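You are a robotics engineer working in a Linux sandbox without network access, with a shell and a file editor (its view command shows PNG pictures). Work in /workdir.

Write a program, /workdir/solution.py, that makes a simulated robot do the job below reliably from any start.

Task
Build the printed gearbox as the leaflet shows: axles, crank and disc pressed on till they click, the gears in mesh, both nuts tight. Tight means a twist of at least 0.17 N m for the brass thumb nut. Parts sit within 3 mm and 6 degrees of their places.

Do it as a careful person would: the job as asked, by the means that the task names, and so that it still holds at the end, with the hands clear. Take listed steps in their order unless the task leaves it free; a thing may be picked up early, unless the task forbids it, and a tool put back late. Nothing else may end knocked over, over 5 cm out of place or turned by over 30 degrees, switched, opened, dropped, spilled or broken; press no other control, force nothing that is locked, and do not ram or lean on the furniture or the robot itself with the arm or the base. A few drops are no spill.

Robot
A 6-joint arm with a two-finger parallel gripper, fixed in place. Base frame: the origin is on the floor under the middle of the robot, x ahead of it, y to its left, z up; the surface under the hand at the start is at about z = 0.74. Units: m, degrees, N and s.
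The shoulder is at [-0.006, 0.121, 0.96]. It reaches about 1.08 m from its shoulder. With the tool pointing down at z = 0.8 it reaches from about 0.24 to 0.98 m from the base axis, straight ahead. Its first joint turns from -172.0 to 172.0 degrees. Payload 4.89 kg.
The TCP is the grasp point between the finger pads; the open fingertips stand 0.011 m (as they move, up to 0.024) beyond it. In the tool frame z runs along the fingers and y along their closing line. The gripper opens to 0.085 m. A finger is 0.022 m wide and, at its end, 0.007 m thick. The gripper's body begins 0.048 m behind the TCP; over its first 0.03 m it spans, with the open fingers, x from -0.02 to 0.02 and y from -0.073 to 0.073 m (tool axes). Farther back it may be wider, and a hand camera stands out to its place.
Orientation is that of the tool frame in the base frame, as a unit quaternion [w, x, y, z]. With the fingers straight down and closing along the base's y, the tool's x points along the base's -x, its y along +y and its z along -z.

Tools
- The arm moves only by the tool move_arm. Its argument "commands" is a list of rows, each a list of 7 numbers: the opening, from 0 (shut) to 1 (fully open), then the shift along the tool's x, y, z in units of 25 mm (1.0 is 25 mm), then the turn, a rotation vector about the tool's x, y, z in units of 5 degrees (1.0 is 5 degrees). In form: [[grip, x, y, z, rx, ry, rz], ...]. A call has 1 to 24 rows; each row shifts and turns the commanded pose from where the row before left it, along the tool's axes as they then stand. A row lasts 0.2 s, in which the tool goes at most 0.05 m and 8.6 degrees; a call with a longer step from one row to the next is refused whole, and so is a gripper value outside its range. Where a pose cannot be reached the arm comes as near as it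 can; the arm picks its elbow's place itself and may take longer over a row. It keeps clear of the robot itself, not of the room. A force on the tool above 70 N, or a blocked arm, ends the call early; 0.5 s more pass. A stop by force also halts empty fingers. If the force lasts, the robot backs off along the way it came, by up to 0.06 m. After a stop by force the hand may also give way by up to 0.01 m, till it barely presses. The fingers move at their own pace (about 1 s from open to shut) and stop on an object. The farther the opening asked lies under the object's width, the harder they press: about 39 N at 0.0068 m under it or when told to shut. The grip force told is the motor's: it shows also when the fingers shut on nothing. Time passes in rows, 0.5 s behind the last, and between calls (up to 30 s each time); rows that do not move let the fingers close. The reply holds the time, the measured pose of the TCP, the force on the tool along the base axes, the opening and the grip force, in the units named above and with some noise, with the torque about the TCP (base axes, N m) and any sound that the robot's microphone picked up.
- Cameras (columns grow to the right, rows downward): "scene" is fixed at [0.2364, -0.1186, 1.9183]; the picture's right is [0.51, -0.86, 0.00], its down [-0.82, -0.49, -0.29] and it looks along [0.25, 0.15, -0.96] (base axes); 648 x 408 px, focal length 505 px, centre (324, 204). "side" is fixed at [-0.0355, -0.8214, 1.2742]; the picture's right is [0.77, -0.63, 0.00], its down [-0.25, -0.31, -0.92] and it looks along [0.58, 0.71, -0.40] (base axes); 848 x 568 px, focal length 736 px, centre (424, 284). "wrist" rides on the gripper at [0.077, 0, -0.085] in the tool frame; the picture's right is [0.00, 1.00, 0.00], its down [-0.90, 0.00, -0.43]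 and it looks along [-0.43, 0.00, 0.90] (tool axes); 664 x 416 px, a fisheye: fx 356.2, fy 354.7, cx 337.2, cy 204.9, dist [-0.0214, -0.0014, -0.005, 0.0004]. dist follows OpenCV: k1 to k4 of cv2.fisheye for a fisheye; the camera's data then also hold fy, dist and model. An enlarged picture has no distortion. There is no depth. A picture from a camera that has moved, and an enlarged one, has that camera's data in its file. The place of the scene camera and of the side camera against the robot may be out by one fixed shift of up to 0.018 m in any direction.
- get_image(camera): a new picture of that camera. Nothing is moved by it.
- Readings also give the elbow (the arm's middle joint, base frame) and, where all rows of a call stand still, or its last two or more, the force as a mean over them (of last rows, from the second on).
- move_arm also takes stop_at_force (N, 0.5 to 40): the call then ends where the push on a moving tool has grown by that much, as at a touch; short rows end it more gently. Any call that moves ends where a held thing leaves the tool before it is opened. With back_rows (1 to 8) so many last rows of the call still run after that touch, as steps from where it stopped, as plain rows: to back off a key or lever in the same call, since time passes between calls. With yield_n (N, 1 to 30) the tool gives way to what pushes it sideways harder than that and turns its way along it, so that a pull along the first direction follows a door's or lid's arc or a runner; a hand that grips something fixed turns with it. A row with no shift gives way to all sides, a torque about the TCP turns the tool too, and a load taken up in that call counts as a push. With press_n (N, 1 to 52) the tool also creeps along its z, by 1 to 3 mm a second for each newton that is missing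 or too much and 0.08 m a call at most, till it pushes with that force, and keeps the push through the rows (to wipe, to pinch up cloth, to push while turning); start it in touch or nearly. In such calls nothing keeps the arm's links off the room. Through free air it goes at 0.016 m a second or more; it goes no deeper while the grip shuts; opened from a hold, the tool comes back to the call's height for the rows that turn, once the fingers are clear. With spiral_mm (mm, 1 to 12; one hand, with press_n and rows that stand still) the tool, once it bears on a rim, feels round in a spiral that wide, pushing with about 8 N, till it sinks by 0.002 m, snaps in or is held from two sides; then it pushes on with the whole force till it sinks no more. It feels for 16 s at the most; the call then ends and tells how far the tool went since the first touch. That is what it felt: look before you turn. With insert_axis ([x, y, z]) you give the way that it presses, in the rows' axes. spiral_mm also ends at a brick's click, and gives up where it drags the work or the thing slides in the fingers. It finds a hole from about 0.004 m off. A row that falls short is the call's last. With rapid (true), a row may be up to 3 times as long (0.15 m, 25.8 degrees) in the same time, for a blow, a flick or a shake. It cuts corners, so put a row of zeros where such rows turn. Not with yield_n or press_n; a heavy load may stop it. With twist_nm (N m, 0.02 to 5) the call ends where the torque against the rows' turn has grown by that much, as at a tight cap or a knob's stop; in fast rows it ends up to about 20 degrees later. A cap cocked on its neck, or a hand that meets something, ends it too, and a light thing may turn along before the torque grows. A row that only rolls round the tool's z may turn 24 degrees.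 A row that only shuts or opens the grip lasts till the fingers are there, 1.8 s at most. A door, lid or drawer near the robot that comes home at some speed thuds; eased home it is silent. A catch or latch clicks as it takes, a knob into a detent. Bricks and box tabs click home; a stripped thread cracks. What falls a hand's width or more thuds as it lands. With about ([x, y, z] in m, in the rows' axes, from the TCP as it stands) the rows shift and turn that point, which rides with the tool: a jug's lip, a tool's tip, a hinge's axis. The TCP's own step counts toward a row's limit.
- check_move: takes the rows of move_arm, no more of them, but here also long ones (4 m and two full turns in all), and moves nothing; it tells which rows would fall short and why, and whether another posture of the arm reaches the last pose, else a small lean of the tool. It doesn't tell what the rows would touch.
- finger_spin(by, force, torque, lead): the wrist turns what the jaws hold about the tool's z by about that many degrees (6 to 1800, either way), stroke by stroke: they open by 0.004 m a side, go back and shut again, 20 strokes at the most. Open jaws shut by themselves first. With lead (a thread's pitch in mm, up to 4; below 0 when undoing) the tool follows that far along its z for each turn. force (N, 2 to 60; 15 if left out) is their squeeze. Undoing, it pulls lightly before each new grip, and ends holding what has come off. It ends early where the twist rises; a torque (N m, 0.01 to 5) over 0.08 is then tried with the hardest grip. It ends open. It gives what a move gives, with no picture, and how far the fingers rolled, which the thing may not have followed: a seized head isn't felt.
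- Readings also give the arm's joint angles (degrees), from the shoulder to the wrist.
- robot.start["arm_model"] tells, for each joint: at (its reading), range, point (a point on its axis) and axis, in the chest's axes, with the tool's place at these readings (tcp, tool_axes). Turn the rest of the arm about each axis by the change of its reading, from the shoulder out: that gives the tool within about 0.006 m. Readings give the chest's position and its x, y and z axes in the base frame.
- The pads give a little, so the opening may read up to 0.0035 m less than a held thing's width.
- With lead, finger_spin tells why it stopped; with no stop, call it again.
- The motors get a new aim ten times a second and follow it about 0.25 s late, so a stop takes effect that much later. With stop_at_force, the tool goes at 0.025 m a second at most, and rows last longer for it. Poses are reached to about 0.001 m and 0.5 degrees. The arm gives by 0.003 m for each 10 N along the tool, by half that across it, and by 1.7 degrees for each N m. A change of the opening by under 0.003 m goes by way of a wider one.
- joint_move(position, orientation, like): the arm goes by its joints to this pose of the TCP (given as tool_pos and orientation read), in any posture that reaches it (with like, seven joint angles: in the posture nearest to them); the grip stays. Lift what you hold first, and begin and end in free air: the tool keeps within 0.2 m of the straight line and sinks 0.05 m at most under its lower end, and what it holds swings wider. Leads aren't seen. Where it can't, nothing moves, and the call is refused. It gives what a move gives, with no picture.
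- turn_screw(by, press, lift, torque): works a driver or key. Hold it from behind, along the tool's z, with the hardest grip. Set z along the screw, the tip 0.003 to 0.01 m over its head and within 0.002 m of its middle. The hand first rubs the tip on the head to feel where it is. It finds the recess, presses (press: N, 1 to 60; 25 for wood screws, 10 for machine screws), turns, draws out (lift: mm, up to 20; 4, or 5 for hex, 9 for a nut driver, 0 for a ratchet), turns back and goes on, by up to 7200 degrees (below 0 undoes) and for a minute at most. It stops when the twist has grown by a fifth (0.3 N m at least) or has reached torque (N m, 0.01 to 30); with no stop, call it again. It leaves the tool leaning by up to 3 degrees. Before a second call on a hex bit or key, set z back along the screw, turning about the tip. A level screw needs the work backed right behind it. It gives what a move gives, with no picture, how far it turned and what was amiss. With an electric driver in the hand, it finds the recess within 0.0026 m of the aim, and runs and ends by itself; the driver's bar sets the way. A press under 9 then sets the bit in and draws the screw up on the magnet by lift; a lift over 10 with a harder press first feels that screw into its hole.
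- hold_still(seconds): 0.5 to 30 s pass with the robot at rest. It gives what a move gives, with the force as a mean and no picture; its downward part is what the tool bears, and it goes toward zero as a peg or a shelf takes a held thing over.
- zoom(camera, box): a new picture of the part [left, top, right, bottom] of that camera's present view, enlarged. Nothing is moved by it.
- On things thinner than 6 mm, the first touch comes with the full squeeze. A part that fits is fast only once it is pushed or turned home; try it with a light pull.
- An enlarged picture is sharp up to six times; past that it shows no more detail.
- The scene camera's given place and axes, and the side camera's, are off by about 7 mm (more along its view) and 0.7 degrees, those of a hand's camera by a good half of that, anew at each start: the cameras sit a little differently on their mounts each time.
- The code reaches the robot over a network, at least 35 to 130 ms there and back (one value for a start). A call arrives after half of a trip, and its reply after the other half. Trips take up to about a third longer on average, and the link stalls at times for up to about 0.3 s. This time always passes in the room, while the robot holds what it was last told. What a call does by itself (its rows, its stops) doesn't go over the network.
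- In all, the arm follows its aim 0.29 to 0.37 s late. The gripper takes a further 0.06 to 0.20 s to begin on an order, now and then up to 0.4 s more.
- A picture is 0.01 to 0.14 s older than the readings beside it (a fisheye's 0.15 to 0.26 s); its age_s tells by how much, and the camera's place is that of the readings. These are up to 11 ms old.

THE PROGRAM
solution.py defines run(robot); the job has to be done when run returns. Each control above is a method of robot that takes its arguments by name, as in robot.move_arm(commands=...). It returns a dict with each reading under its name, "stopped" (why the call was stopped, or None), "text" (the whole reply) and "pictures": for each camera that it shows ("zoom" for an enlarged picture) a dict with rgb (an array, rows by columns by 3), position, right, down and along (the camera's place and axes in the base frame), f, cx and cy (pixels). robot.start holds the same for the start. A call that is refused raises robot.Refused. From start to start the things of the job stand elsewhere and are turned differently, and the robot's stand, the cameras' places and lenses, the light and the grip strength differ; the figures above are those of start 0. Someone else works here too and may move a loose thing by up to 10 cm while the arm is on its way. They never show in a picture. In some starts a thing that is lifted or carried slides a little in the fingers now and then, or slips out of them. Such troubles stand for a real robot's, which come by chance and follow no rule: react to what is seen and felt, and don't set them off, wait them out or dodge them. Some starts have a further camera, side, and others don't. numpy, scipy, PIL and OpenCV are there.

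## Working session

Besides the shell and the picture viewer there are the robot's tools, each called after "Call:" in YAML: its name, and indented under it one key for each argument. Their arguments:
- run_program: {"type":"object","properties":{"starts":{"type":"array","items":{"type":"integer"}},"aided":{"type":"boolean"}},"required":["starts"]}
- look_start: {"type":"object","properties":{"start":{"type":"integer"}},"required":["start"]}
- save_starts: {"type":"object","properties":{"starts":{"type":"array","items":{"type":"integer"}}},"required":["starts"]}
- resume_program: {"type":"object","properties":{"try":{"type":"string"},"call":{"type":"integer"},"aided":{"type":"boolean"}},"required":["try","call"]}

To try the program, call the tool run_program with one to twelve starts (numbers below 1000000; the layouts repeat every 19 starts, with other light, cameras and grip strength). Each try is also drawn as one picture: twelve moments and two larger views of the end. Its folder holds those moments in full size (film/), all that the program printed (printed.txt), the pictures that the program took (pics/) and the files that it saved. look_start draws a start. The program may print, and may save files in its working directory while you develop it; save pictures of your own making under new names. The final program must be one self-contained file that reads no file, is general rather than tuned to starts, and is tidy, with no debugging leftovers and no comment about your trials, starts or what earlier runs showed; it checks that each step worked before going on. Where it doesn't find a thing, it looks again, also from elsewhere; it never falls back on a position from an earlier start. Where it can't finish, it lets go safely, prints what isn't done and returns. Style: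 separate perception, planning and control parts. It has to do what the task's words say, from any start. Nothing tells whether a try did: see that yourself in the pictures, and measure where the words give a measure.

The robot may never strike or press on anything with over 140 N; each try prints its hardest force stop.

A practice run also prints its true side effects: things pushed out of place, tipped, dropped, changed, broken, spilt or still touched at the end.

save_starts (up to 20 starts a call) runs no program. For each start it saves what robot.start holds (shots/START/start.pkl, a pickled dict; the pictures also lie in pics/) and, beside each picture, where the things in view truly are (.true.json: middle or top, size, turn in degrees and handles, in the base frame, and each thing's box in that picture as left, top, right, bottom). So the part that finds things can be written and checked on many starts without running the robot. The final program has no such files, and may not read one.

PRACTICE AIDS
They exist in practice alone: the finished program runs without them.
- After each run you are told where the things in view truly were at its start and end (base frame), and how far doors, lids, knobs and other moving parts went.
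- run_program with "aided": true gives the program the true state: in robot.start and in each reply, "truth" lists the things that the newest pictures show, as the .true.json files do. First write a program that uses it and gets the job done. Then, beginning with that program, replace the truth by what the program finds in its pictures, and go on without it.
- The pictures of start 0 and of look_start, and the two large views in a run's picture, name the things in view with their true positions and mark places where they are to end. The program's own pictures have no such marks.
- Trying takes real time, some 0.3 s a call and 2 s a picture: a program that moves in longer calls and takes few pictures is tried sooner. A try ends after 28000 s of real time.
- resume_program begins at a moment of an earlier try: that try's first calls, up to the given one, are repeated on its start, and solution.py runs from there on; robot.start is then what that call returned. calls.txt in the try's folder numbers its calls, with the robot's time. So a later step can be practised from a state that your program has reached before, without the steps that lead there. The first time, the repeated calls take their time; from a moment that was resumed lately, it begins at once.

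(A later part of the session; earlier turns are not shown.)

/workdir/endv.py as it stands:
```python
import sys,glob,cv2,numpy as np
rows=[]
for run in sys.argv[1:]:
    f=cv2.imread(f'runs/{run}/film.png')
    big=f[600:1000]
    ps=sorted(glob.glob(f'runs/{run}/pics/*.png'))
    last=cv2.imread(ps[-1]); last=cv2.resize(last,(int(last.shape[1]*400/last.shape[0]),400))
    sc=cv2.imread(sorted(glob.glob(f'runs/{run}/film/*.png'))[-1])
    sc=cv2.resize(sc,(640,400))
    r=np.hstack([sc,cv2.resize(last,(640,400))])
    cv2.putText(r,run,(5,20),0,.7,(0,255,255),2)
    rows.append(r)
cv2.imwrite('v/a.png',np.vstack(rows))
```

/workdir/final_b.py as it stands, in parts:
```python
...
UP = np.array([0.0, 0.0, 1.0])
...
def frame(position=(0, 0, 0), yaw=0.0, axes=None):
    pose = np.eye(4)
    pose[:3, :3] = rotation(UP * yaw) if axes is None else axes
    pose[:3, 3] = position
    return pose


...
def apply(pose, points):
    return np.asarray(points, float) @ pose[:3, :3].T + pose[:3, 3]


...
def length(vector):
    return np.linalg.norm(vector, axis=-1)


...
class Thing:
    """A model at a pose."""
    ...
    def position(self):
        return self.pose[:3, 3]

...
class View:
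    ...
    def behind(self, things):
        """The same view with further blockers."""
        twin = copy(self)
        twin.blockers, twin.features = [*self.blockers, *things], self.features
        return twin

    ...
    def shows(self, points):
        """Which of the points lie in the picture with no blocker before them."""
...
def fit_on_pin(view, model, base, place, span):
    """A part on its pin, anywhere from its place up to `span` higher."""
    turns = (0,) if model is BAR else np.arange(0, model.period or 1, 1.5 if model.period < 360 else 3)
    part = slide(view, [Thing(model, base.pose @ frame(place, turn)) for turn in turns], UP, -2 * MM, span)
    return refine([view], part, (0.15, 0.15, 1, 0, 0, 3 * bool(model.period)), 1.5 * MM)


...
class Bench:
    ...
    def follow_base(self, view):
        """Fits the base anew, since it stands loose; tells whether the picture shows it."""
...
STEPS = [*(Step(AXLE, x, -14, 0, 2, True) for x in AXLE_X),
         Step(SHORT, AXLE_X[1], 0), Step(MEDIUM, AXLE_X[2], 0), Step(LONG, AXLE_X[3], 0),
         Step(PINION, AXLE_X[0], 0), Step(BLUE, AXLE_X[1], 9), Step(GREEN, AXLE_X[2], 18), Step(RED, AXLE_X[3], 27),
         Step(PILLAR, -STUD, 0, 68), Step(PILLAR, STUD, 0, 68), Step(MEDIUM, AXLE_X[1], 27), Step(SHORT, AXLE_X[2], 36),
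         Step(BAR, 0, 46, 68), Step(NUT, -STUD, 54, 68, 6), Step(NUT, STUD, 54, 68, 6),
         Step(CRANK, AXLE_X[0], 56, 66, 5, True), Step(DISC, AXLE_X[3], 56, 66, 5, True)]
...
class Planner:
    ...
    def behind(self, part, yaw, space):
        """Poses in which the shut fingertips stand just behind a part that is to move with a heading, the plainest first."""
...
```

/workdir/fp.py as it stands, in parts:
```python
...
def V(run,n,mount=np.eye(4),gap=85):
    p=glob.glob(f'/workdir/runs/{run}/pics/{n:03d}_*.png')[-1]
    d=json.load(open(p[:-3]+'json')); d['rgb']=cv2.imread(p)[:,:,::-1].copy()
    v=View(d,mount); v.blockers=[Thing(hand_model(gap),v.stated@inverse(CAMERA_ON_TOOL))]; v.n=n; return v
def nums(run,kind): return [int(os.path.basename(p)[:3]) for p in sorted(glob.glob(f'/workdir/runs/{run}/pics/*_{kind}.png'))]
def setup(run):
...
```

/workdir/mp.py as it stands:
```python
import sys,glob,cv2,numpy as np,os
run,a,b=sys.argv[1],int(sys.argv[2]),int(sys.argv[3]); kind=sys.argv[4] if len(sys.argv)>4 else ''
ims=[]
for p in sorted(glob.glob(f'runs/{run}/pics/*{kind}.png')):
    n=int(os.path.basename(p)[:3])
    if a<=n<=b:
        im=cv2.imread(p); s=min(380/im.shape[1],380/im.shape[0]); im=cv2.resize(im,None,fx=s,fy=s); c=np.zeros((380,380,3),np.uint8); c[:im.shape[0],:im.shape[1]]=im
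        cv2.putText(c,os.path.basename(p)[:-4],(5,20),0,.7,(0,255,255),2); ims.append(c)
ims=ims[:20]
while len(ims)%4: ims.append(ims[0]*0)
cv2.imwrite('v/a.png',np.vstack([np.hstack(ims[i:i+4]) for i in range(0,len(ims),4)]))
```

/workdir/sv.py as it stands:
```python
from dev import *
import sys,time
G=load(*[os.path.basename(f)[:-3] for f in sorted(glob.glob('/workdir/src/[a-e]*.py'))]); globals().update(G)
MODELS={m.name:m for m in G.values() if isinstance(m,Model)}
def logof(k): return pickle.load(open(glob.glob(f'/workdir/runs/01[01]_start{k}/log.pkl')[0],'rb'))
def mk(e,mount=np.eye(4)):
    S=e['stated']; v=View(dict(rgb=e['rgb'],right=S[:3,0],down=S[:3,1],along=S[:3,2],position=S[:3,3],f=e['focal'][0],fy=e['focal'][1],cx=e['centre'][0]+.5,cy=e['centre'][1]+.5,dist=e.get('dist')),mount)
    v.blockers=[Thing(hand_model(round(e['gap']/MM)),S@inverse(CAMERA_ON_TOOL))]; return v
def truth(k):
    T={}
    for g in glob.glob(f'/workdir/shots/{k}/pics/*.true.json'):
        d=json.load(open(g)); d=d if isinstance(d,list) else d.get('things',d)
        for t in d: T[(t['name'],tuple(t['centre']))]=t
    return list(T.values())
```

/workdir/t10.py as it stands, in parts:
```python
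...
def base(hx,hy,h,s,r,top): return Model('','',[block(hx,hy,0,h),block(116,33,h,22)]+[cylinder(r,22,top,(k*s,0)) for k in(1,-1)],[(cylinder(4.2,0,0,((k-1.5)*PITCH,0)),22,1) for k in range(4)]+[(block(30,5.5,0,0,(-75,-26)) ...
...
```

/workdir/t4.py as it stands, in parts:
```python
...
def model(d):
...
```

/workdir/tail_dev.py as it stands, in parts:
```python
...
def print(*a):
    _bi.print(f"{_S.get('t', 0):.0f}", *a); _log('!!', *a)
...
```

View /workdir/v/b.png

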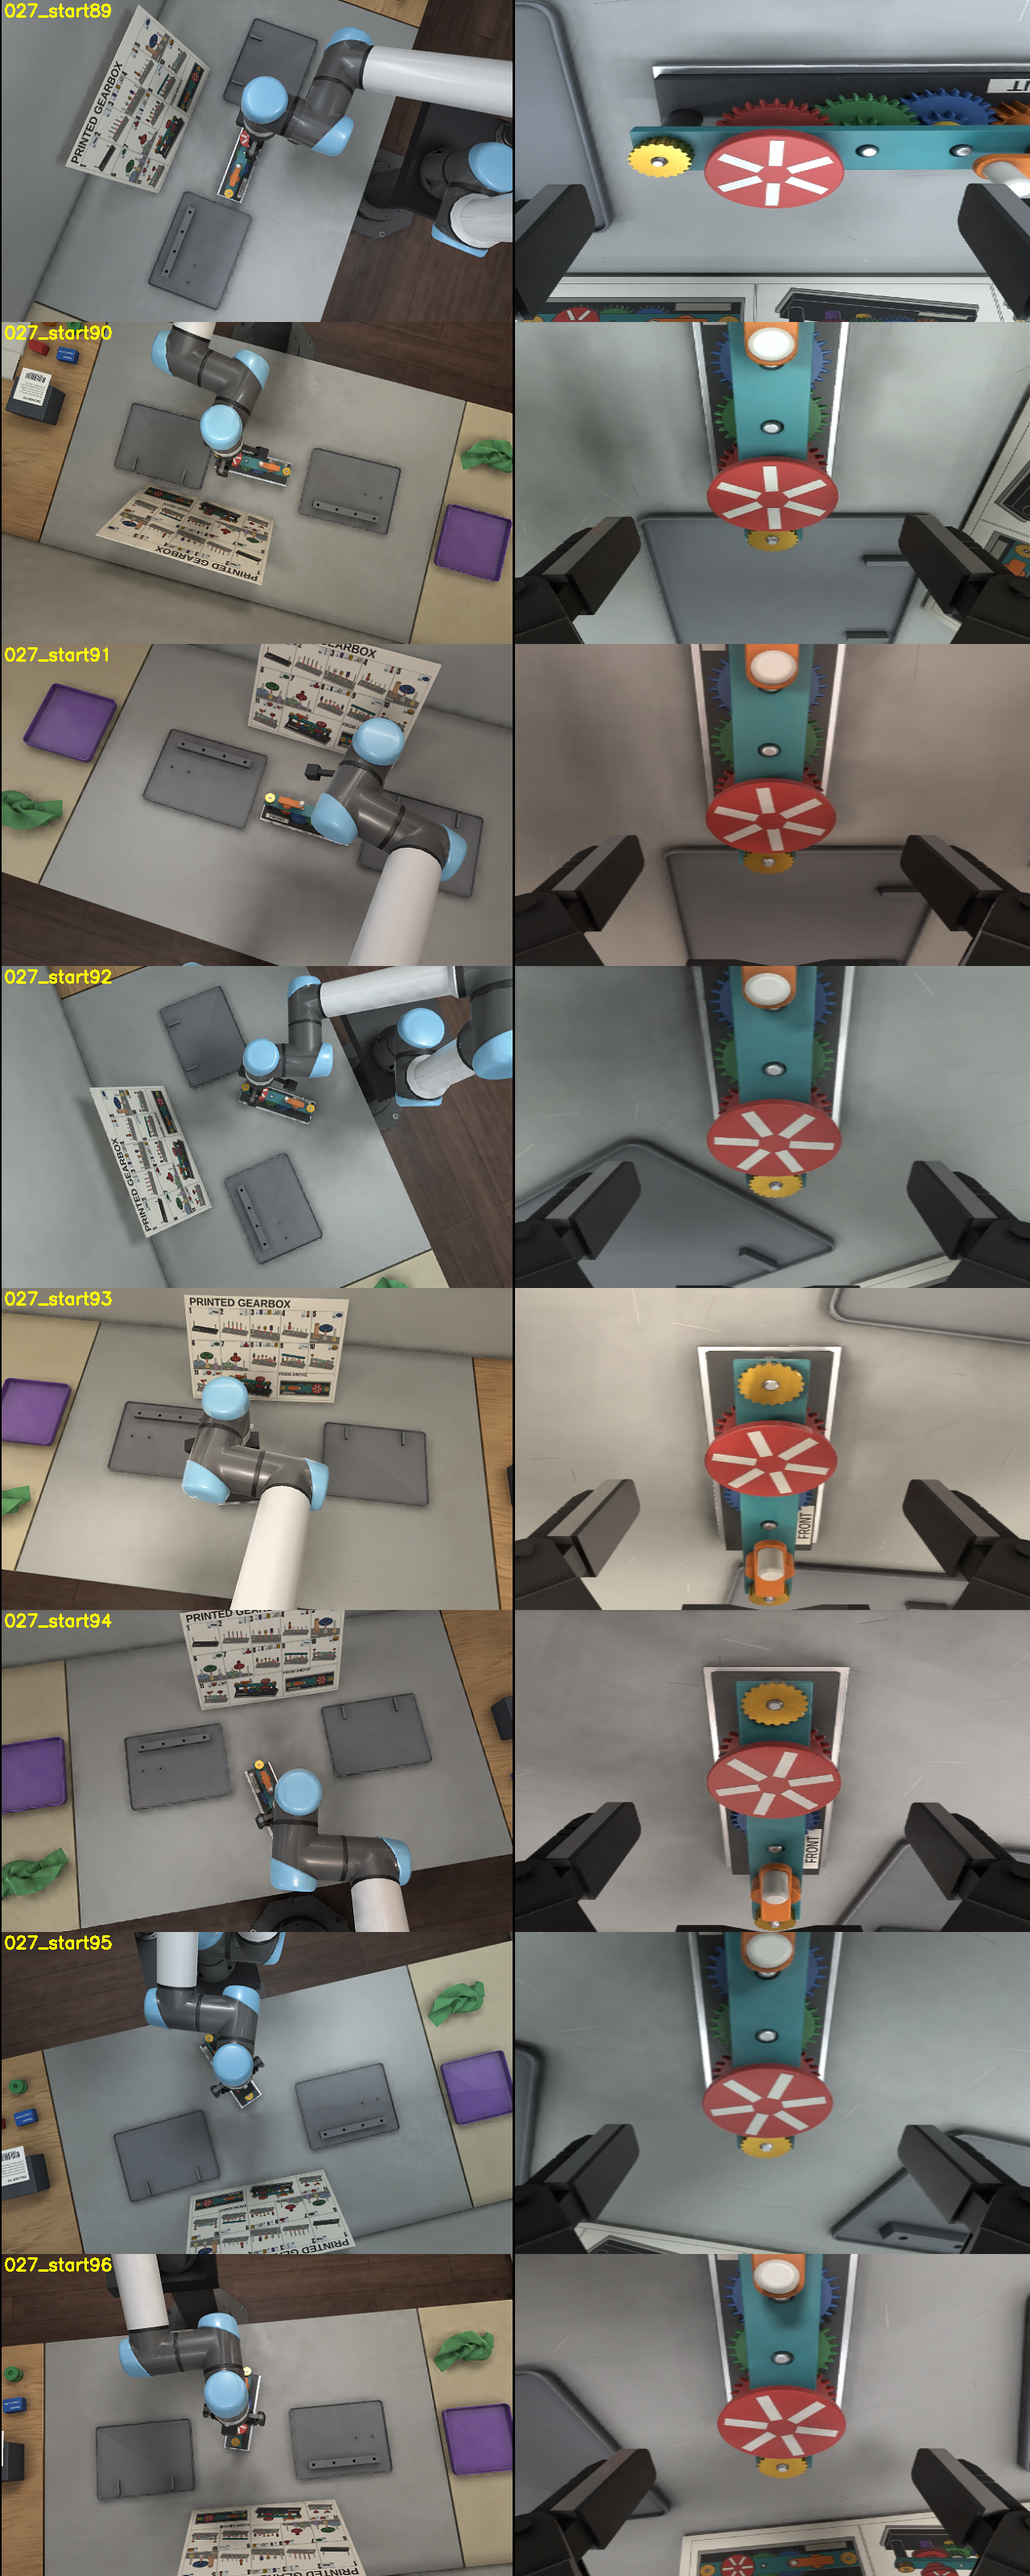

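View /workdir/v/a.png

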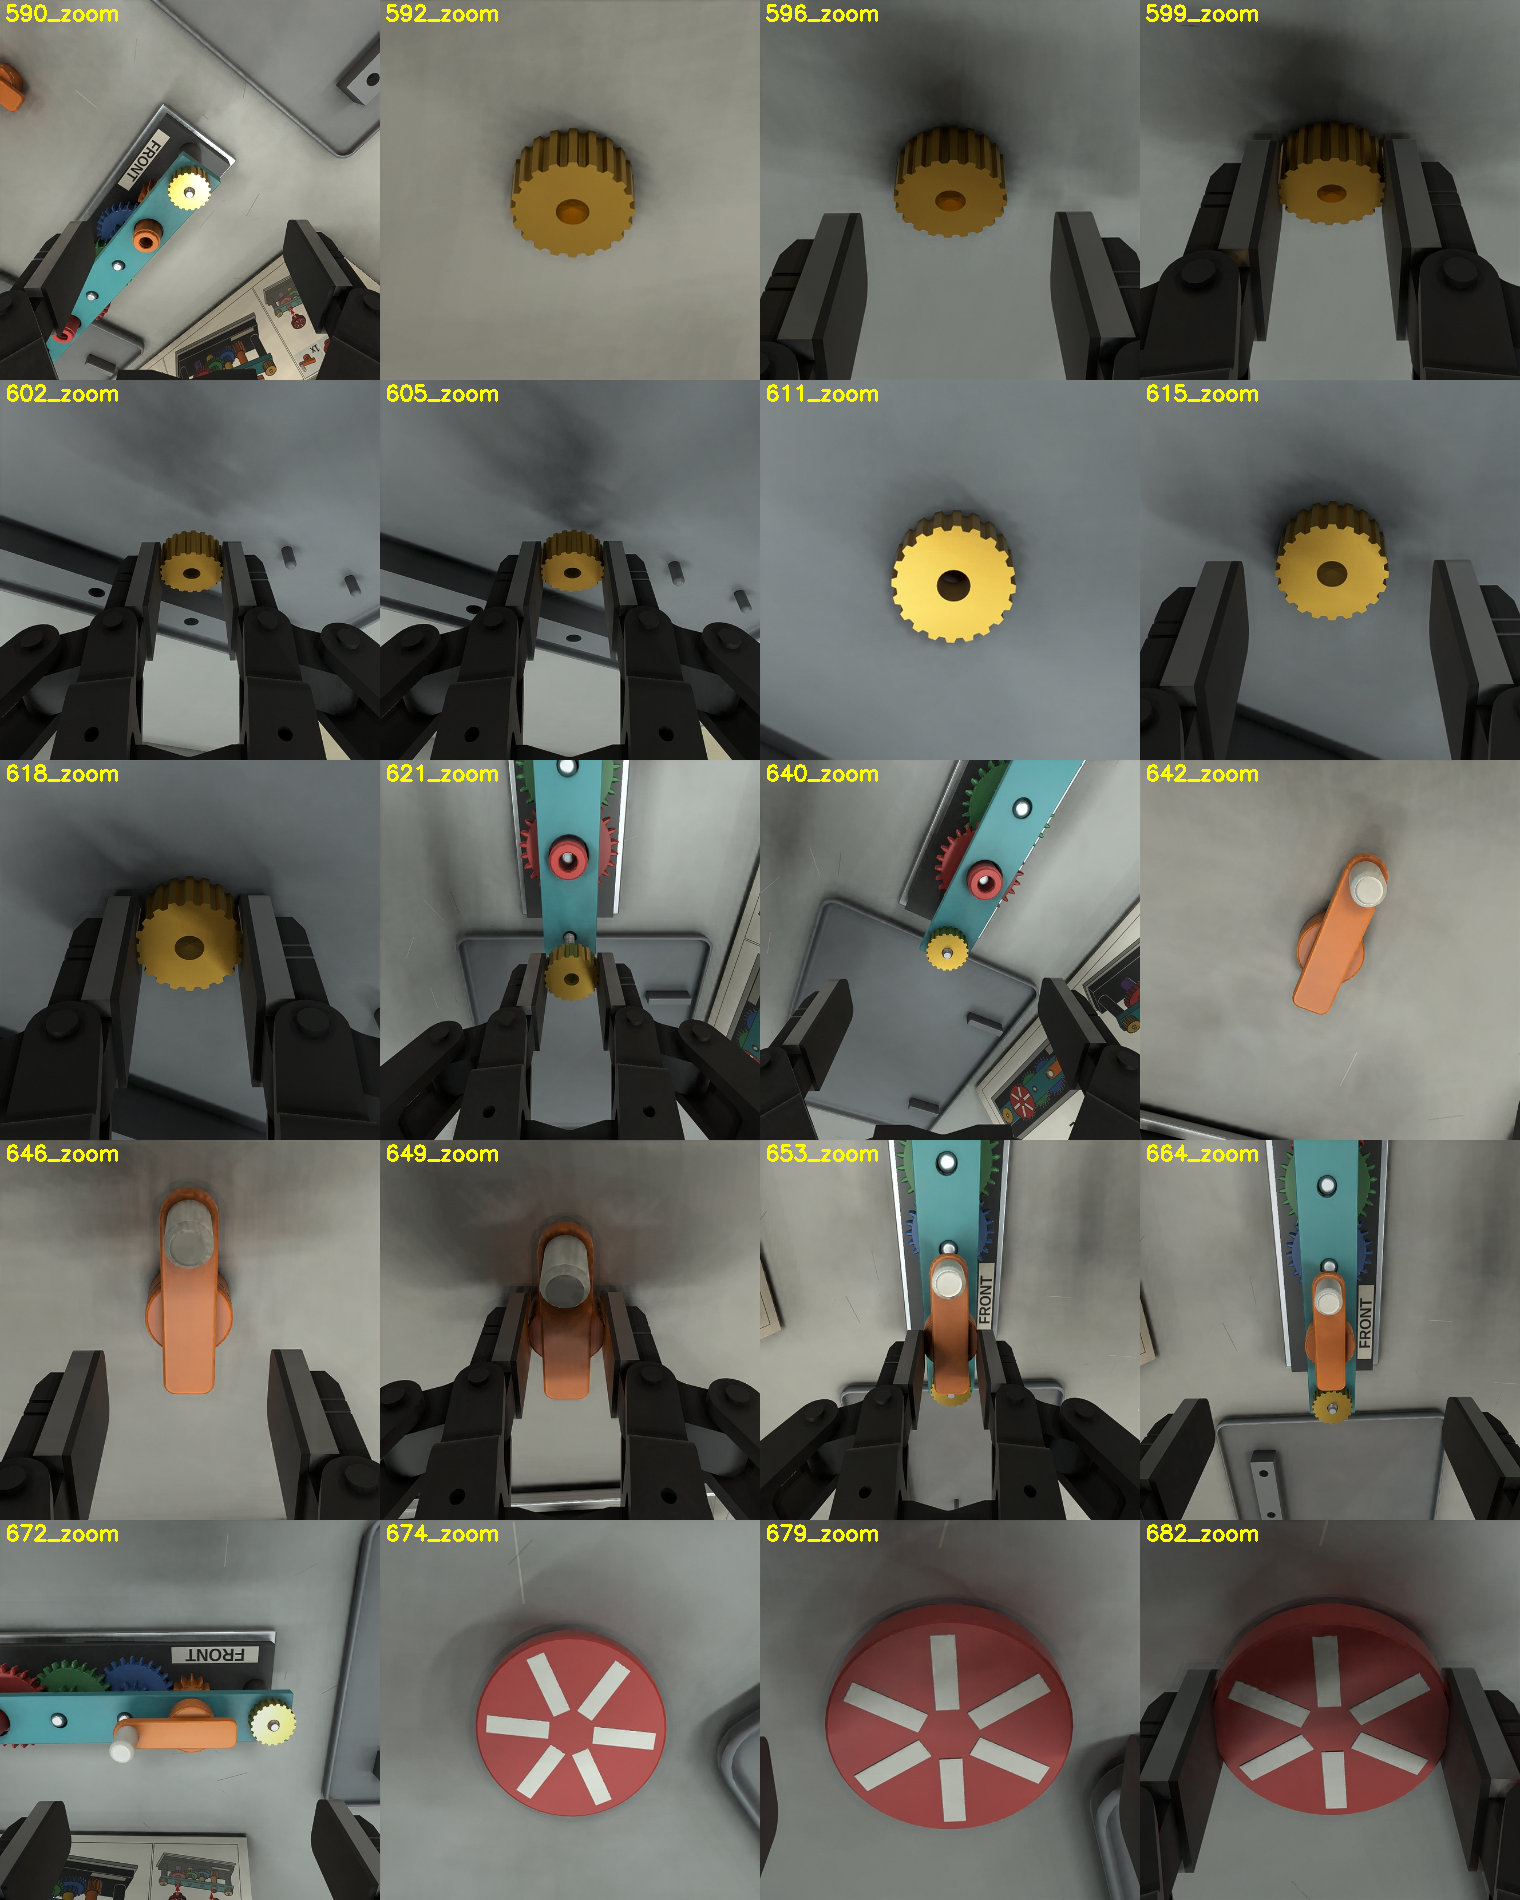

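```bash
cd /workdir && cat > t113.py <<'E'
from fp import *
import sys
for run in sys.argv[1:]:
    B,mount=setup(run); z=nums(run,'zoom'); out=[]
    B.fitted=[Thing(s.model,frame(s.place)) for s in STEPS[:16]]
    seen={}
    for n in z[-45:]:
        v=V(run,n,mount)
        if length(v.eye[:2]-B.base.position[:2])>.2 or v.focal[0]>900: continue
        if not B.follow_base(v): continue
        for i in (16,17,18,19):
            s=STEPS[i]; p=apply(B.base.pose,s.place)
            if not v.shows(p[None]+UP*s.model.height)[0]: continue
            f=fit_on_pin(v.behind(B.fixed),s.model,B.base,s.place,s.travel)
            if f.match>.6: seen.setdefault(i,[]).append((n,round((f.position[2]-p[2])*1000,1)))
    print(run,{STEPS[i].model.name+str(i):seen.get(i,[])[-2:] for i in (16,17,18,19)},flush=True)
E
(timeout 500 python t113.py 027_start90 027_start93 027_start89 027_start92 > v/m1.txt 2>&1 &) ; timeout 500 python t113.py 027_start91 027_start94 027_start95 027_start96 > v/m2.txt 2>&1; sleep 5; cat v/m1.txt v/m2.txt
```

```text
027_start90 {'thumb nut16': [(590, np.float64(-0.6)), (664, np.float64(-0.7))], 'thumb nut17': [(640, np.float64(-0.7)), (699, np.float64(-0.7))], 'crank18': [(664, np.float64(1.6)), (672, np.float64(0.4))], 'disc19': [(699, np.float64(-0.4))]}
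027_start93 {'thumb nut16': [(586, np.float64(-0.1)), (727, np.float64(-1.0))], 'thumb nut17': [(622, np.float64(0.4))], 'crank18': [(718, np.float64(0.2)), (727, np.float64(-0.1))], 'disc19': [(727, np.float64(-0.7))]}
027_start89 {'thumb nut16': [(596, np.float64(-0.4)), (646, np.float64(-0.1))], 'thumb nut17': [(682, np.float64(-1.1)), (684, np.float64(-0.8))], 'crank18': [(659, np.float64(-0.6))], 'disc19': [(682, np.float64(-0.7)), (684, np.float64(-0.5))]}
027_start91 {'thumb nut16': [(568, np.float64(-0.0)), (657, np.float64(-0.5))], 'thumb nut17': [(631, np.float64(0.1)), (680, np.float64(-0.9))], 'crank18': [], 'disc19': [(680, np.float64(-0.2))]}
027_start94 {'thumb nut16': [(568, np.float64(-0.6)), (590, np.float64(-0.7))], 'thumb nut17': [(546, np.float64(0.1))], 'crank18': [(581, np.float64(0.5)), (590, np.float64(0.4))], 'disc19': [(590, np.float64(-0.1))]}
027_start95 {'thumb nut16': [(505, np.float64(-1.1))], 'thumb nut17': [(539, np.float64(-0.4)), (584, np.float64(-0.5))], 'crank18': [(563, np.float64(0.1))], 'disc19': [(584, np.float64(-0.3))]}
027_start96 {'thumb nut16': [(634, np.float64(-0.3))], 'thumb nut17': [(689, np.float64(-0.8)), (738, np.float64(0.1))], 'crank18': [(711, np.float64(0.8))], 'disc19': [(738, np.float64(0.1))]}
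```

```bash
cd /workdir && sleep 20; tail -1 v/m1.txt; python - <<'E'
from fp import *
run='027_start91'; B,mount=setup(run); B.fitted=[Thing(s.model,frame(s.place)) for s in STEPS[:18]]
s=STEPS[18]
for n in nums(run,'zoom')[-12:]:
    v=V(run,n,mount)
    if length(v.eye[:2]-B.base.position[:2])<.2 and v.focal[0]<900 and B.follow_base(v):
        p=apply(B.base.pose,s.place); f=fit_on_pin(v.behind(B.fixed),s.model,B.base,s.place,s.travel); print(n,round(f.match,2),round((f.position[2]-p[2])*1000,1))
E
cmp solution.py final_b.py
```

```text
027_start92 {'thumb nut16': [(505, np.float64(0.3)), (552, np.float64(0.5))], 'thumb nut17': [(537, np.float64(0.5))], 'crank18': [(561, np.float64(0.5))], 'disc19': []}
611 0.0 -2.0
631 0.0 -2.0
644 0.2 -0.2
657 0.59 0.6
670 0.61 -1.0
680 0.58 -0.3
```

Call:
run_program:
  starts: [97,98,99,100,101,102,103,104]

```text
start 97: the program ran to its end; ended at 1204 s after 552 calls; force stops 0; side effects: none; picture: runs/028_start97/film.png
truly, at the start (base frame, m): gearbox base middle [0.544, 0.06, 0.785], turned -1.0 degrees; short spacer middle [0.543, 0.426, 0.744], turned 61.0 degrees; medium spacer middle [0.721, 0.452, 0.755], turned -15.0 degrees; long spacer middle [0.821, 0.023, 0.753], turned 104.0 degrees; medium spacer middle [0.928, 0.438, 0.749], turned 45.0 degrees; short spacer middle [0.637, 0.317, 0.75], turned -82.0 degrees; orange tall pinion middle [0.707, -0.121, 0.779], turned 1.0 degrees; blue double gear middle [0.746, -0.436, 0.749], turned -154.0 degrees; green double gear middle [0.76, -0.019, 0.749], turned -173.0 degrees; red output gear middle [0.528, -0.198, 0.759], turned -104.0 degrees; bridge bar middle [0.778, -0.235, 0.762], turned -90.0 degrees; bridge pillar middle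 [0.814, 0.111, 0.763], turned 74.0 degrees; bridge pillar middle [0.65, 0.564, 0.763], turned 176.0 degrees; steel axle middle [0.763, 0.435, 0.781], turned -91.0 degrees; steel axle middle [0.762, 0.375, 0.781], turned -91.0 degrees; steel axle middle [0.76, 0.315, 0.781], turned -91.0 degrees
truly, at the end (base frame, m): gearbox base middle [0.541, 0.061, 0.785], turned -2.0 degrees; short spacer middle [0.522, 0.061, 0.766], turned 29.0 degrees; medium spacer middle [0.561, 0.06, 0.771], turned -37.0 degrees; long spacer middle [0.599, 0.059, 0.775], turned 116.0 degrees; medium spacer middle [0.522, 0.061, 0.798], turned 40.0 degrees; short spacer middle [0.561, 0.06, 0.802], turned -99.0 degrees; orange tall pinion middle [0.483, 0.063, 0.795], turned 29.0 degrees; blue double gear middle [0.522, 0.061, 0.78], turned -112.0 degrees; green double gear middle [0.561, 0.06, 0.789], turned -173.0 degrees; red output gear middle [0.6, 0.058, 0.808], turned -78.0 degrees; bridge bar middle [0.542, 0.061, 0.812], turned -2.0 degrees; bridge pillar middle [0.646, 0.057, 0.785], turned 71.0 degrees; bridge pillar middle [0.437, 0.064, 0.785], turned 144.0 degrees; steel axle middle [0.6, 0.059, 0.783], turned -108.0 degrees; steel axle middle [0.561, 0.06, 0.783], turned -106.0 degrees; steel axle middle [0.522, 0.061, 0.783], turned -108.0 degrees
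The gearbox is built.

start 98: the program ran to its end; ended at 1285 s after 587 calls; force stops 0; side effects: none; picture: runs/028_start98/film.png
truly, at the start (base frame, m): gearbox base middle [0.612, 0.012, 0.785], turned -90.0 degrees; short spacer middle [0.619, 0.507, 0.744], turned 105.0 degrees; medium spacer middle [0.539, 0.096, 0.749], turned -27.0 degrees; long spacer middle [0.597, 0.416, 0.759], turned 74.0 degrees; medium spacer middle [0.516, -0.092, 0.749], turned 41.0 degrees; short spacer middle [0.464, 0.134, 0.744], turned -91.0 degrees; orange tall pinion middle [0.538, 0.003, 0.773], turned -4.0 degrees; blue double gear middle [0.91, -0.263, 0.749], turned -42.0 degrees; green double gear middle [0.715, 0.081, 0.749], turned 34.0 degrees; red output gear middle [0.457, -0.172, 0.759], turned 99.0 degrees; bridge bar middle [0.728, -0.285, 0.762], turned -90.0 degrees; bridge pillar middle [0.774, 0.357, 0.763], turned 120.0 degrees; bridge pillar middle [0.72, 0.239, 0.769], turned 17.0 degrees; steel axle middle [0.693, 0.404, 0.781], turned -91.0 degrees; steel axle middle [0.693, 0.344, 0.781], turned -91.0 degrees; steel axle middle [0.692, 0.284, 0.781], turned -91.0 degrees
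truly, at the end (base frame, m): gearbox base middle [0.612, 0.013, 0.785], turned -90.0 degrees; short spacer middle [0.611, -0.007, 0.802], turned -15.0 degrees; medium spacer middle [0.611, -0.007, 0.771], turned -108.0 degrees; long spacer middle [0.612, -0.045, 0.775], turned -47.0 degrees; medium spacer middle [0.612, 0.032, 0.798], turned -18.0 degrees; short spacer middle [0.612, 0.032, 0.766], turned 176.0 degrees; orange tall pinion middle [0.612, 0.071, 0.795], turned -31.0 degrees; blue double gear middle [0.611, 0.032, 0.78], turned -134.0 degrees; green double gear middle [0.611, -0.007, 0.789], turned -30.0 degrees; red output gear middle [0.611, -0.045, 0.808], turned 51.0 degrees; bridge bar middle [0.612, 0.013, 0.812], turned -90.0 degrees; bridge pillar middle [0.612, -0.091, 0.785], turned 16.0 degrees; bridge pillar middle [0.612, 0.117, 0.785], turned -89.0 degrees; steel axle middle [0.612, -0.045, 0.783], turned 164.0 degrees; steel axle middle [0.612, -0.007, 0.783], turned 164.0 degrees; steel axle middle [0.612, 0.032, 0.783], turned 168.0 degrees
The gearbox is built.

start 99: the program ran to its end; ended at 1206 s after 565 calls; force stops 0; side effects: none; picture: runs/028_start99/film.png
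truly, at the start (base frame, m): gearbox base middle [0.578, 0.091, 0.785], turned 12.0 degrees; short spacer middle [0.7, 0.286, 0.75], turned -154.0 degrees; medium spacer middle [0.88, 0.485, 0.749], turned -34.0 degrees; long spacer middle [0.536, 0.274, 0.753], turned -98.0 degrees; medium spacer middle [0.712, 0.229, 0.755], turned 18.0 degrees; short spacer middle [0.733, 0.094, 0.744], turned 59.0 degrees; orange tall pinion middle [0.638, -0.02, 0.773], turned -107.0 degrees; blue double gear middle [0.47, -0.181, 0.749], turned -39.0 degrees; green double gear middle [0.728, -0.223, 0.755], turned 102.0 degrees; red output gear middle [0.763, 0.019, 0.759], turned -78.0 degrees; bridge bar middle [0.809, -0.236, 0.762], turned -86.0 degrees; bridge pillar middle [0.649, 0.372, 0.769], turned -5.0 degrees; bridge pillar middle [0.795, 0.338, 0.769], turned 117.0 degrees; steel axle middle [0.766, 0.445, 0.781], turned -90.0 degrees; steel axle middle [0.766, 0.385, 0.781], turned -90.0 degrees; steel axle middle [0.766, 0.325, 0.781], turned -90.0 degrees
truly, at the end (base frame, m): gearbox base middle [0.577, 0.092, 0.785], turned 12.0 degrees; short spacer middle [0.596, 0.095, 0.802], turned -156.0 degrees; medium spacer middle [0.558, 0.088, 0.798], turned -39.0 degrees; long spacer middle [0.634, 0.104, 0.775], turned -101.0 degrees; medium spacer middle [0.596, 0.096, 0.771], turned -60.0 degrees; short spacer middle [0.558, 0.087, 0.766], turned 72.0 degrees; orange tall pinion middle [0.52, 0.08, 0.795], turned -132.0 degrees; blue double gear middle [0.558, 0.087, 0.78], turned 48.0 degrees; green double gear middle [0.596, 0.096, 0.789], turned 150.0 degrees; red output gear middle [0.634, 0.104, 0.808], turned -67.0 degrees; bridge bar middle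 [0.577, 0.091, 0.812], turned 12.0 degrees; bridge pillar middle [0.476, 0.07, 0.785], turned -8.0 degrees; bridge pillar middle [0.679, 0.113, 0.785], turned 114.0 degrees; steel axle middle [0.634, 0.104, 0.783], turned -108.0 degrees; steel axle middle [0.596, 0.096, 0.783], turned -93.0 degrees; steel axle middle [0.558, 0.088, 0.783], turned -93.0 degrees
The gearbox is built.

start 100: the program ran to its end; ended at 1526 s after 708 calls; force stops 0; side effects: none; picture: runs/028_start100/film.png
truly, at the start (base frame, m): gearbox base middle [0.539, -0.282, 0.785], turned -34.0 degrees; short spacer middle [0.823, -0.349, 0.75], turned -27.0 degrees; medium spacer middle [0.609, -0.104, 0.749], turned -92.0 degrees; long spacer middle [0.785, -0.4, 0.753], turned 6.0 degrees; medium spacer middle [0.773, 0.011, 0.749], turned -137.0 degrees; short spacer middle [0.967, -0.393, 0.744], turned -134.0 degrees; orange tall pinion middle [0.558, -0.714, 0.773], turned -55.0 degrees; blue double gear middle [0.216, -0.684, 0.749], turned 140.0 degrees; green double gear middle [0.669, -0.489, 0.749], turned 169.0 degrees; red output gear middle [0.301, -0.443, 0.759], turned 95.0 degrees; bridge bar middle [0.49, -0.681, 0.762], turned -135.0 degrees; bridge pillar middle [0.705, -0.081, 0.763], turned -38.0 degrees; bridge pillar middle [0.841, -0.094, 0.769], turned -62.0 degrees; steel axle middle [0.962, -0.192, 0.781], turned -135.0 degrees; steel axle middle [0.92, -0.234, 0.781], turned -135.0 degrees; steel axle middle [0.877, -0.277, 0.781], turned -135.0 degrees
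truly, at the end (base frame, m): gearbox base middle [0.538, -0.283, 0.785], turned -34.0 degrees; short spacer middle [0.523, -0.272, 0.766], turned -106.0 degrees; medium spacer middle [0.555, -0.293, 0.771], turned -96.0 degrees; long spacer middle [0.587, -0.315, 0.775], turned 17.0 degrees; medium spacer middle [0.523, -0.272, 0.798], turned -155.0 degrees; short spacer middle [0.555, -0.294, 0.802], turned 38.0 degrees; orange tall pinion middle [0.49, -0.25, 0.795], turned -19.0 degrees; blue double gear middle [0.522, -0.272, 0.78], turned -165.0 degrees; green double gear middle [0.555, -0.294, 0.789], turned 180.0 degrees; red output gear middle [0.587, -0.315, 0.808], turned 131.0 degrees; bridge bar middle [0.539, -0.283, 0.812], turned -34.0 degrees; bridge pillar middle [0.451, -0.225, 0.785], turned -57.0 degrees; bridge pillar middle [0.625, -0.34, 0.785], turned -80.0 degrees; steel axle middle [0.555, -0.293, 0.783], turned -153.0 degrees; steel axle middle [0.587, -0.315, 0.783], turned 167.0 degrees; steel axle middle [0.522, -0.272, 0.783], turned -139.0 degrees
the axle at x = 19 mm: it stuck 12 mm above its place
the axle at x = 19 mm: it stuck 14 mm above its place
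the axle at x = 58 mm: it stuck 11 mm above its place
The gearbox is built.

start 101: the program ran to its end; ended at 1313 s after 638 calls; force stops 0; side effects: none; picture: runs/028_start101/film.png
truly, at the start (base frame, m): gearbox base middle [0.752, 0.272, 0.785], turned 22.0 degrees; short spacer middle [0.562, 0.626, 0.744], turned 81.0 degrees; medium spacer middle [0.506, 0.718, 0.749], turned 31.0 degrees; long spacer middle [0.331, 0.59, 0.753], turned -176.0 degrees; medium spacer middle [0.681, 0.407, 0.749], turned 168.0 degrees; short spacer middle [0.55, 0.209, 0.744], turned -14.0 degrees; orange tall pinion middle [0.963, 0.023, 0.779], turned -134.0 degrees; blue double gear middle [0.782, -0.094, 0.749], turned 23.0 degrees; green double gear middle [0.606, 0.135, 0.749], turned 31.0 degrees; red output gear middle [0.851, 0.159, 0.765], turned 69.0 degrees; bridge bar middle [0.964, 0.136, 0.762], turned -45.0 degrees; bridge pillar middle [0.623, 0.541, 0.763], turned 11.0 degrees; bridge pillar middle [0.38, 0.477, 0.769], turned 114.0 degrees; steel axle middle [0.474, 0.609, 0.781], turned -45.0 degrees; steel axle middle [0.517, 0.566, 0.781], turned -45.0 degrees; steel axle middle [0.559, 0.524, 0.781], turned -45.0 degrees
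truly, at the end (base frame, m): gearbox base middle [0.751, 0.271, 0.785], turned 23.0 degrees; short spacer middle [0.768, 0.279, 0.802], turned 59.0 degrees; medium spacer middle [0.732, 0.264, 0.798], turned 10.0 degrees; long spacer middle [0.804, 0.294, 0.775], turned 146.0 degrees; medium spacer middle [0.768, 0.279, 0.771], turned 163.0 degrees; short spacer middle [0.732, 0.264, 0.766], turned 11.0 degrees; orange tall pinion middle [0.697, 0.249, 0.795], turned -156.0 degrees; blue double gear middle [0.733, 0.264, 0.78], turned 89.0 degrees; green double gear middle [0.768, 0.279, 0.789], turned 64.0 degrees; red output gear middle [0.804, 0.294, 0.808], turned 86.0 degrees; bridge bar middle [0.751, 0.271, 0.812], turned 23.0 degrees; bridge pillar middle [0.655, 0.232, 0.785], turned 3.0 degrees; bridge pillar middle [0.847, 0.311, 0.785], turned 93.0 degrees; steel axle middle [0.804, 0.294, 0.783], turned -67.0 degrees; steel axle middle [0.768, 0.279, 0.783], turned -68.0 degrees; steel axle middle [0.733, 0.264, 0.783], turned -52.0 degrees
The gearbox is built.

start 102: the program ran to its end; ended at 1345 s after 625 calls; force stops 0; side effects: none; picture: runs/028_start102/film.png
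truly, at the start (base frame, m): gearbox base middle [0.564, 0.098, 0.785], turned -92.0 degrees; short spacer middle [0.6, 0.402, 0.75], turned 79.0 degrees; medium spacer middle [0.649, 0.137, 0.749], turned -131.0 degrees; long spacer middle [0.756, 0.456, 0.753], turned 92.0 degrees; medium spacer middle [0.682, 0.011, 0.749], turned 77.0 degrees; short spacer middle [0.742, 0.128, 0.744], turned 135.0 degrees; orange tall pinion middle [0.762, -0.168, 0.773], turned 51.0 degrees; blue double gear middle [0.861, -0.143, 0.749], turned -2.0 degrees; green double gear middle [0.458, -0.105, 0.749], turned -6.0 degrees; red output gear middle [0.315, -0.249, 0.759], turned 59.0 degrees; bridge bar middle [0.678, -0.185, 0.762], turned -90.0 degrees; bridge pillar middle [0.777, 0.386, 0.763], turned 8.0 degrees; bridge pillar middle [0.357, 0.374, 0.763], turned 33.0 degrees; steel axle middle [0.666, 0.495, 0.781], turned -90.0 degrees; steel axle middle [0.666, 0.435, 0.781], turned -90.0 degrees; steel axle middle [0.666, 0.375, 0.781], turned -90.0 degrees
truly, at the end (base frame, m): gearbox base middle [0.563, 0.098, 0.785], turned -92.0 degrees; short spacer middle [0.562, 0.079, 0.802], turned -44.0 degrees; medium spacer middle [0.562, 0.079, 0.771], turned 136.0 degrees; long spacer middle [0.56, 0.041, 0.775], turned -77.0 degrees; medium spacer middle [0.564, 0.118, 0.798], turned 179.0 degrees; short spacer middle [0.564, 0.118, 0.766], turned -137.0 degrees; orange tall pinion middle [0.565, 0.157, 0.795], turned 162.0 degrees; blue double gear middle [0.563, 0.118, 0.78], turned 135.0 degrees; green double gear middle [0.562, 0.079, 0.789], turned 94.0 degrees; red output gear middle [0.561, 0.04, 0.808], turned 28.0 degrees; bridge bar middle [0.563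, 0.098, 0.812], turned -93.0 degrees; bridge pillar middle [0.558, -0.005, 0.785], turned -99.0 degrees; bridge pillar middle [0.567, 0.203, 0.785], turned 90.0 degrees; steel axle middle [0.56, 0.04, 0.783], turned 148.0 degrees; steel axle middle [0.562, 0.079, 0.783], turned 148.0 degrees; steel axle middle [0.564, 0.118, 0.783], turned -18.0 degrees
the long spacer at x = 58 mm: it is no longer where it was
the long spacer at x = 58 mm: it is no longer where it was
The gearbox is built.

start 103: the program ran to its end; ended at 1197 s after 586 calls; force stops 0; side effects: none; picture: runs/028_start103/film.png
truly, at the start (base frame, m): gearbox base middle [0.659, -0.019, 0.785], turned 21.0 degrees; short spacer middle [0.572, 0.209, 0.744], turned 126.0 degrees; medium spacer middle [0.885, 0.336, 0.749], turned -10.0 degrees; long spacer middle [0.655, 0.164, 0.759], turned 81.0 degrees; medium spacer middle [0.578, 0.116, 0.749], turned -78.0 degrees; short spacer middle [0.842, 0.386, 0.75], turned -94.0 degrees; orange tall pinion middle [0.684, -0.338, 0.779], turned 163.0 degrees; blue double gear middle [0.844, -0.073, 0.749], turned -111.0 degrees; green double gear middle [0.561, -0.298, 0.749], turned -78.0 degrees; red output gear middle [0.941, -0.318, 0.759], turned 65.0 degrees; bridge bar middle [0.828, -0.335, 0.762], turned -90.0 degrees; bridge pillar middle [0.737, 0.292, 0.769], turned 104.0 degrees; bridge pillar middle [0.918, 0.277, 0.763], turned 130.0 degrees; steel axle middle [0.816, 0.345, 0.781], turned -90.0 degrees; steel axle middle [0.816, 0.285, 0.781], turned -90.0 degrees; steel axle middle [0.816, 0.225, 0.781], turned -90.0 degrees
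truly, at the end (base frame, m): gearbox base middle [0.657, -0.019, 0.785], turned 21.0 degrees; short spacer middle [0.639, -0.027, 0.766], turned 132.0 degrees; medium spacer middle [0.639, -0.026, 0.798], turned -4.0 degrees; long spacer middle [0.711, 0.002, 0.776], turned 102.0 degrees; medium spacer middle [0.675, -0.012, 0.771], turned -57.0 degrees; short spacer middle [0.675, -0.012, 0.802], turned -87.0 degrees; orange tall pinion middle [0.602, -0.041, 0.795], turned -143.0 degrees; blue double gear middle [0.639, -0.026, 0.78], turned -82.0 degrees; green double gear middle [0.675, -0.012, 0.789], turned -27.0 degrees; red output gear middle [0.711, 0.002, 0.809], turned 128.0 degrees; bridge bar middle [0.657, -0.019, 0.812], turned 21.0 degrees; bridge pillar middle [0.56, -0.058, 0.785], turned 110.0 degrees; bridge pillar middle [0.753, 0.019, 0.785], turned 128.0 degrees; steel axle middle [0.711, 0.002, 0.783], turned -84.0 degrees; steel axle middle [0.675, -0.012, 0.783], turned -84.0 degrees; steel axle middle [0.639, -0.026, 0.783], turned -69.0 degrees
the blue gear at x = -19 mm: it is no longer where it was
the blue gear at x = -19 mm: it is no longer where it was
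The gearbox is built.

start 104: the program ran to its end; ended at 1390 s after 633 calls; force stops 0; side effects: none; picture: runs/028_start104/film.png
truly, at the start (base frame, m): gearbox base middle [0.504, 0.052, 0.785], turned 63.0 degrees; short spacer middle [0.443, 0.493, 0.744], turned -179.0 degrees; medium spacer middle [0.635, 0.486, 0.755], turned 154.0 degrees; long spacer middle [0.45, 0.554, 0.753], turned -75.0 degrees; medium spacer middle [0.409, 0.341, 0.749], turned 146.0 degrees; short spacer middle [0.599, 0.377, 0.75], turned -84.0 degrees; orange tall pinion middle [0.746, -0.265, 0.773], turned -78.0 degrees; blue double gear middle [0.306, -0.234, 0.749], turned -119.0 degrees; green double gear middle [0.707, 0.027, 0.749], turned -105.0 degrees; red output gear middle [0.541, -0.239, 0.765], turned -114.0 degrees; bridge bar middle [0.678, -0.235, 0.762], turned -90.0 degrees; bridge pillar middle [0.625, 0.417, 0.769], turned -54.0 degrees; bridge pillar middle [0.422, 0.391, 0.763], turned -152.0 degrees; steel axle middle [0.666, 0.445, 0.781], turned -90.0 degrees; steel axle middle [0.666, 0.385, 0.781], turned -90.0 degrees; steel axle middle [0.666, 0.325, 0.781], turned -90.0 degrees
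truly, at the end (base frame, m): gearbox base middle [0.502, 0.052, 0.785], turned 63.0 degrees; short spacer middle [0.51, 0.07, 0.802], turned -163.0 degrees; medium spacer middle [0.493, 0.035, 0.798], turned -176.0 degrees; long spacer middle [0.528, 0.104, 0.775], turned -57.0 degrees; medium spacer middle [0.51, 0.07, 0.771], turned 162.0 degrees; short spacer middle [0.493, 0.035, 0.766], turned -81.0 degrees; orange tall pinion middle [0.475, 0.0, 0.795], turned 18.0 degrees; blue double gear middle [0.493, 0.035, 0.78], turned 14.0 degrees; green double gear middle [0.511, 0.07, 0.789], turned -39.0 degrees; red output gear middle [0.528, 0.104, 0.808], turned -15.0 degrees; bridge bar middle [0.501, 0.052, 0.812], turned 63.0 degrees; bridge pillar middle [0.549, 0.145, 0.785], turned -20.0 degrees; bridge pillar middle [0.455, -0.04, 0.785], turned -119.0 degrees; steel axle middle [0.528, 0.104, 0.783], turned 120.0 degrees; steel axle middle [0.511, 0.07, 0.783], turned -42.0 degrees; steel axle middle [0.493, 0.035, 0.783], turned -42.0 degrees
the axle at x = 58 mm: it stuck 11 mm above its place
the axle at x = 58 mm: it stuck 11 mm above its place
The gearbox is built.
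```

```bash
cd /workdir && cmp solution.py final_b.py && echo same; python endv.py $(ls runs | grep ^028); cp v/a.png v/b.png; python mp.py 028_start104 95 210 zoom
```

```text
same
```

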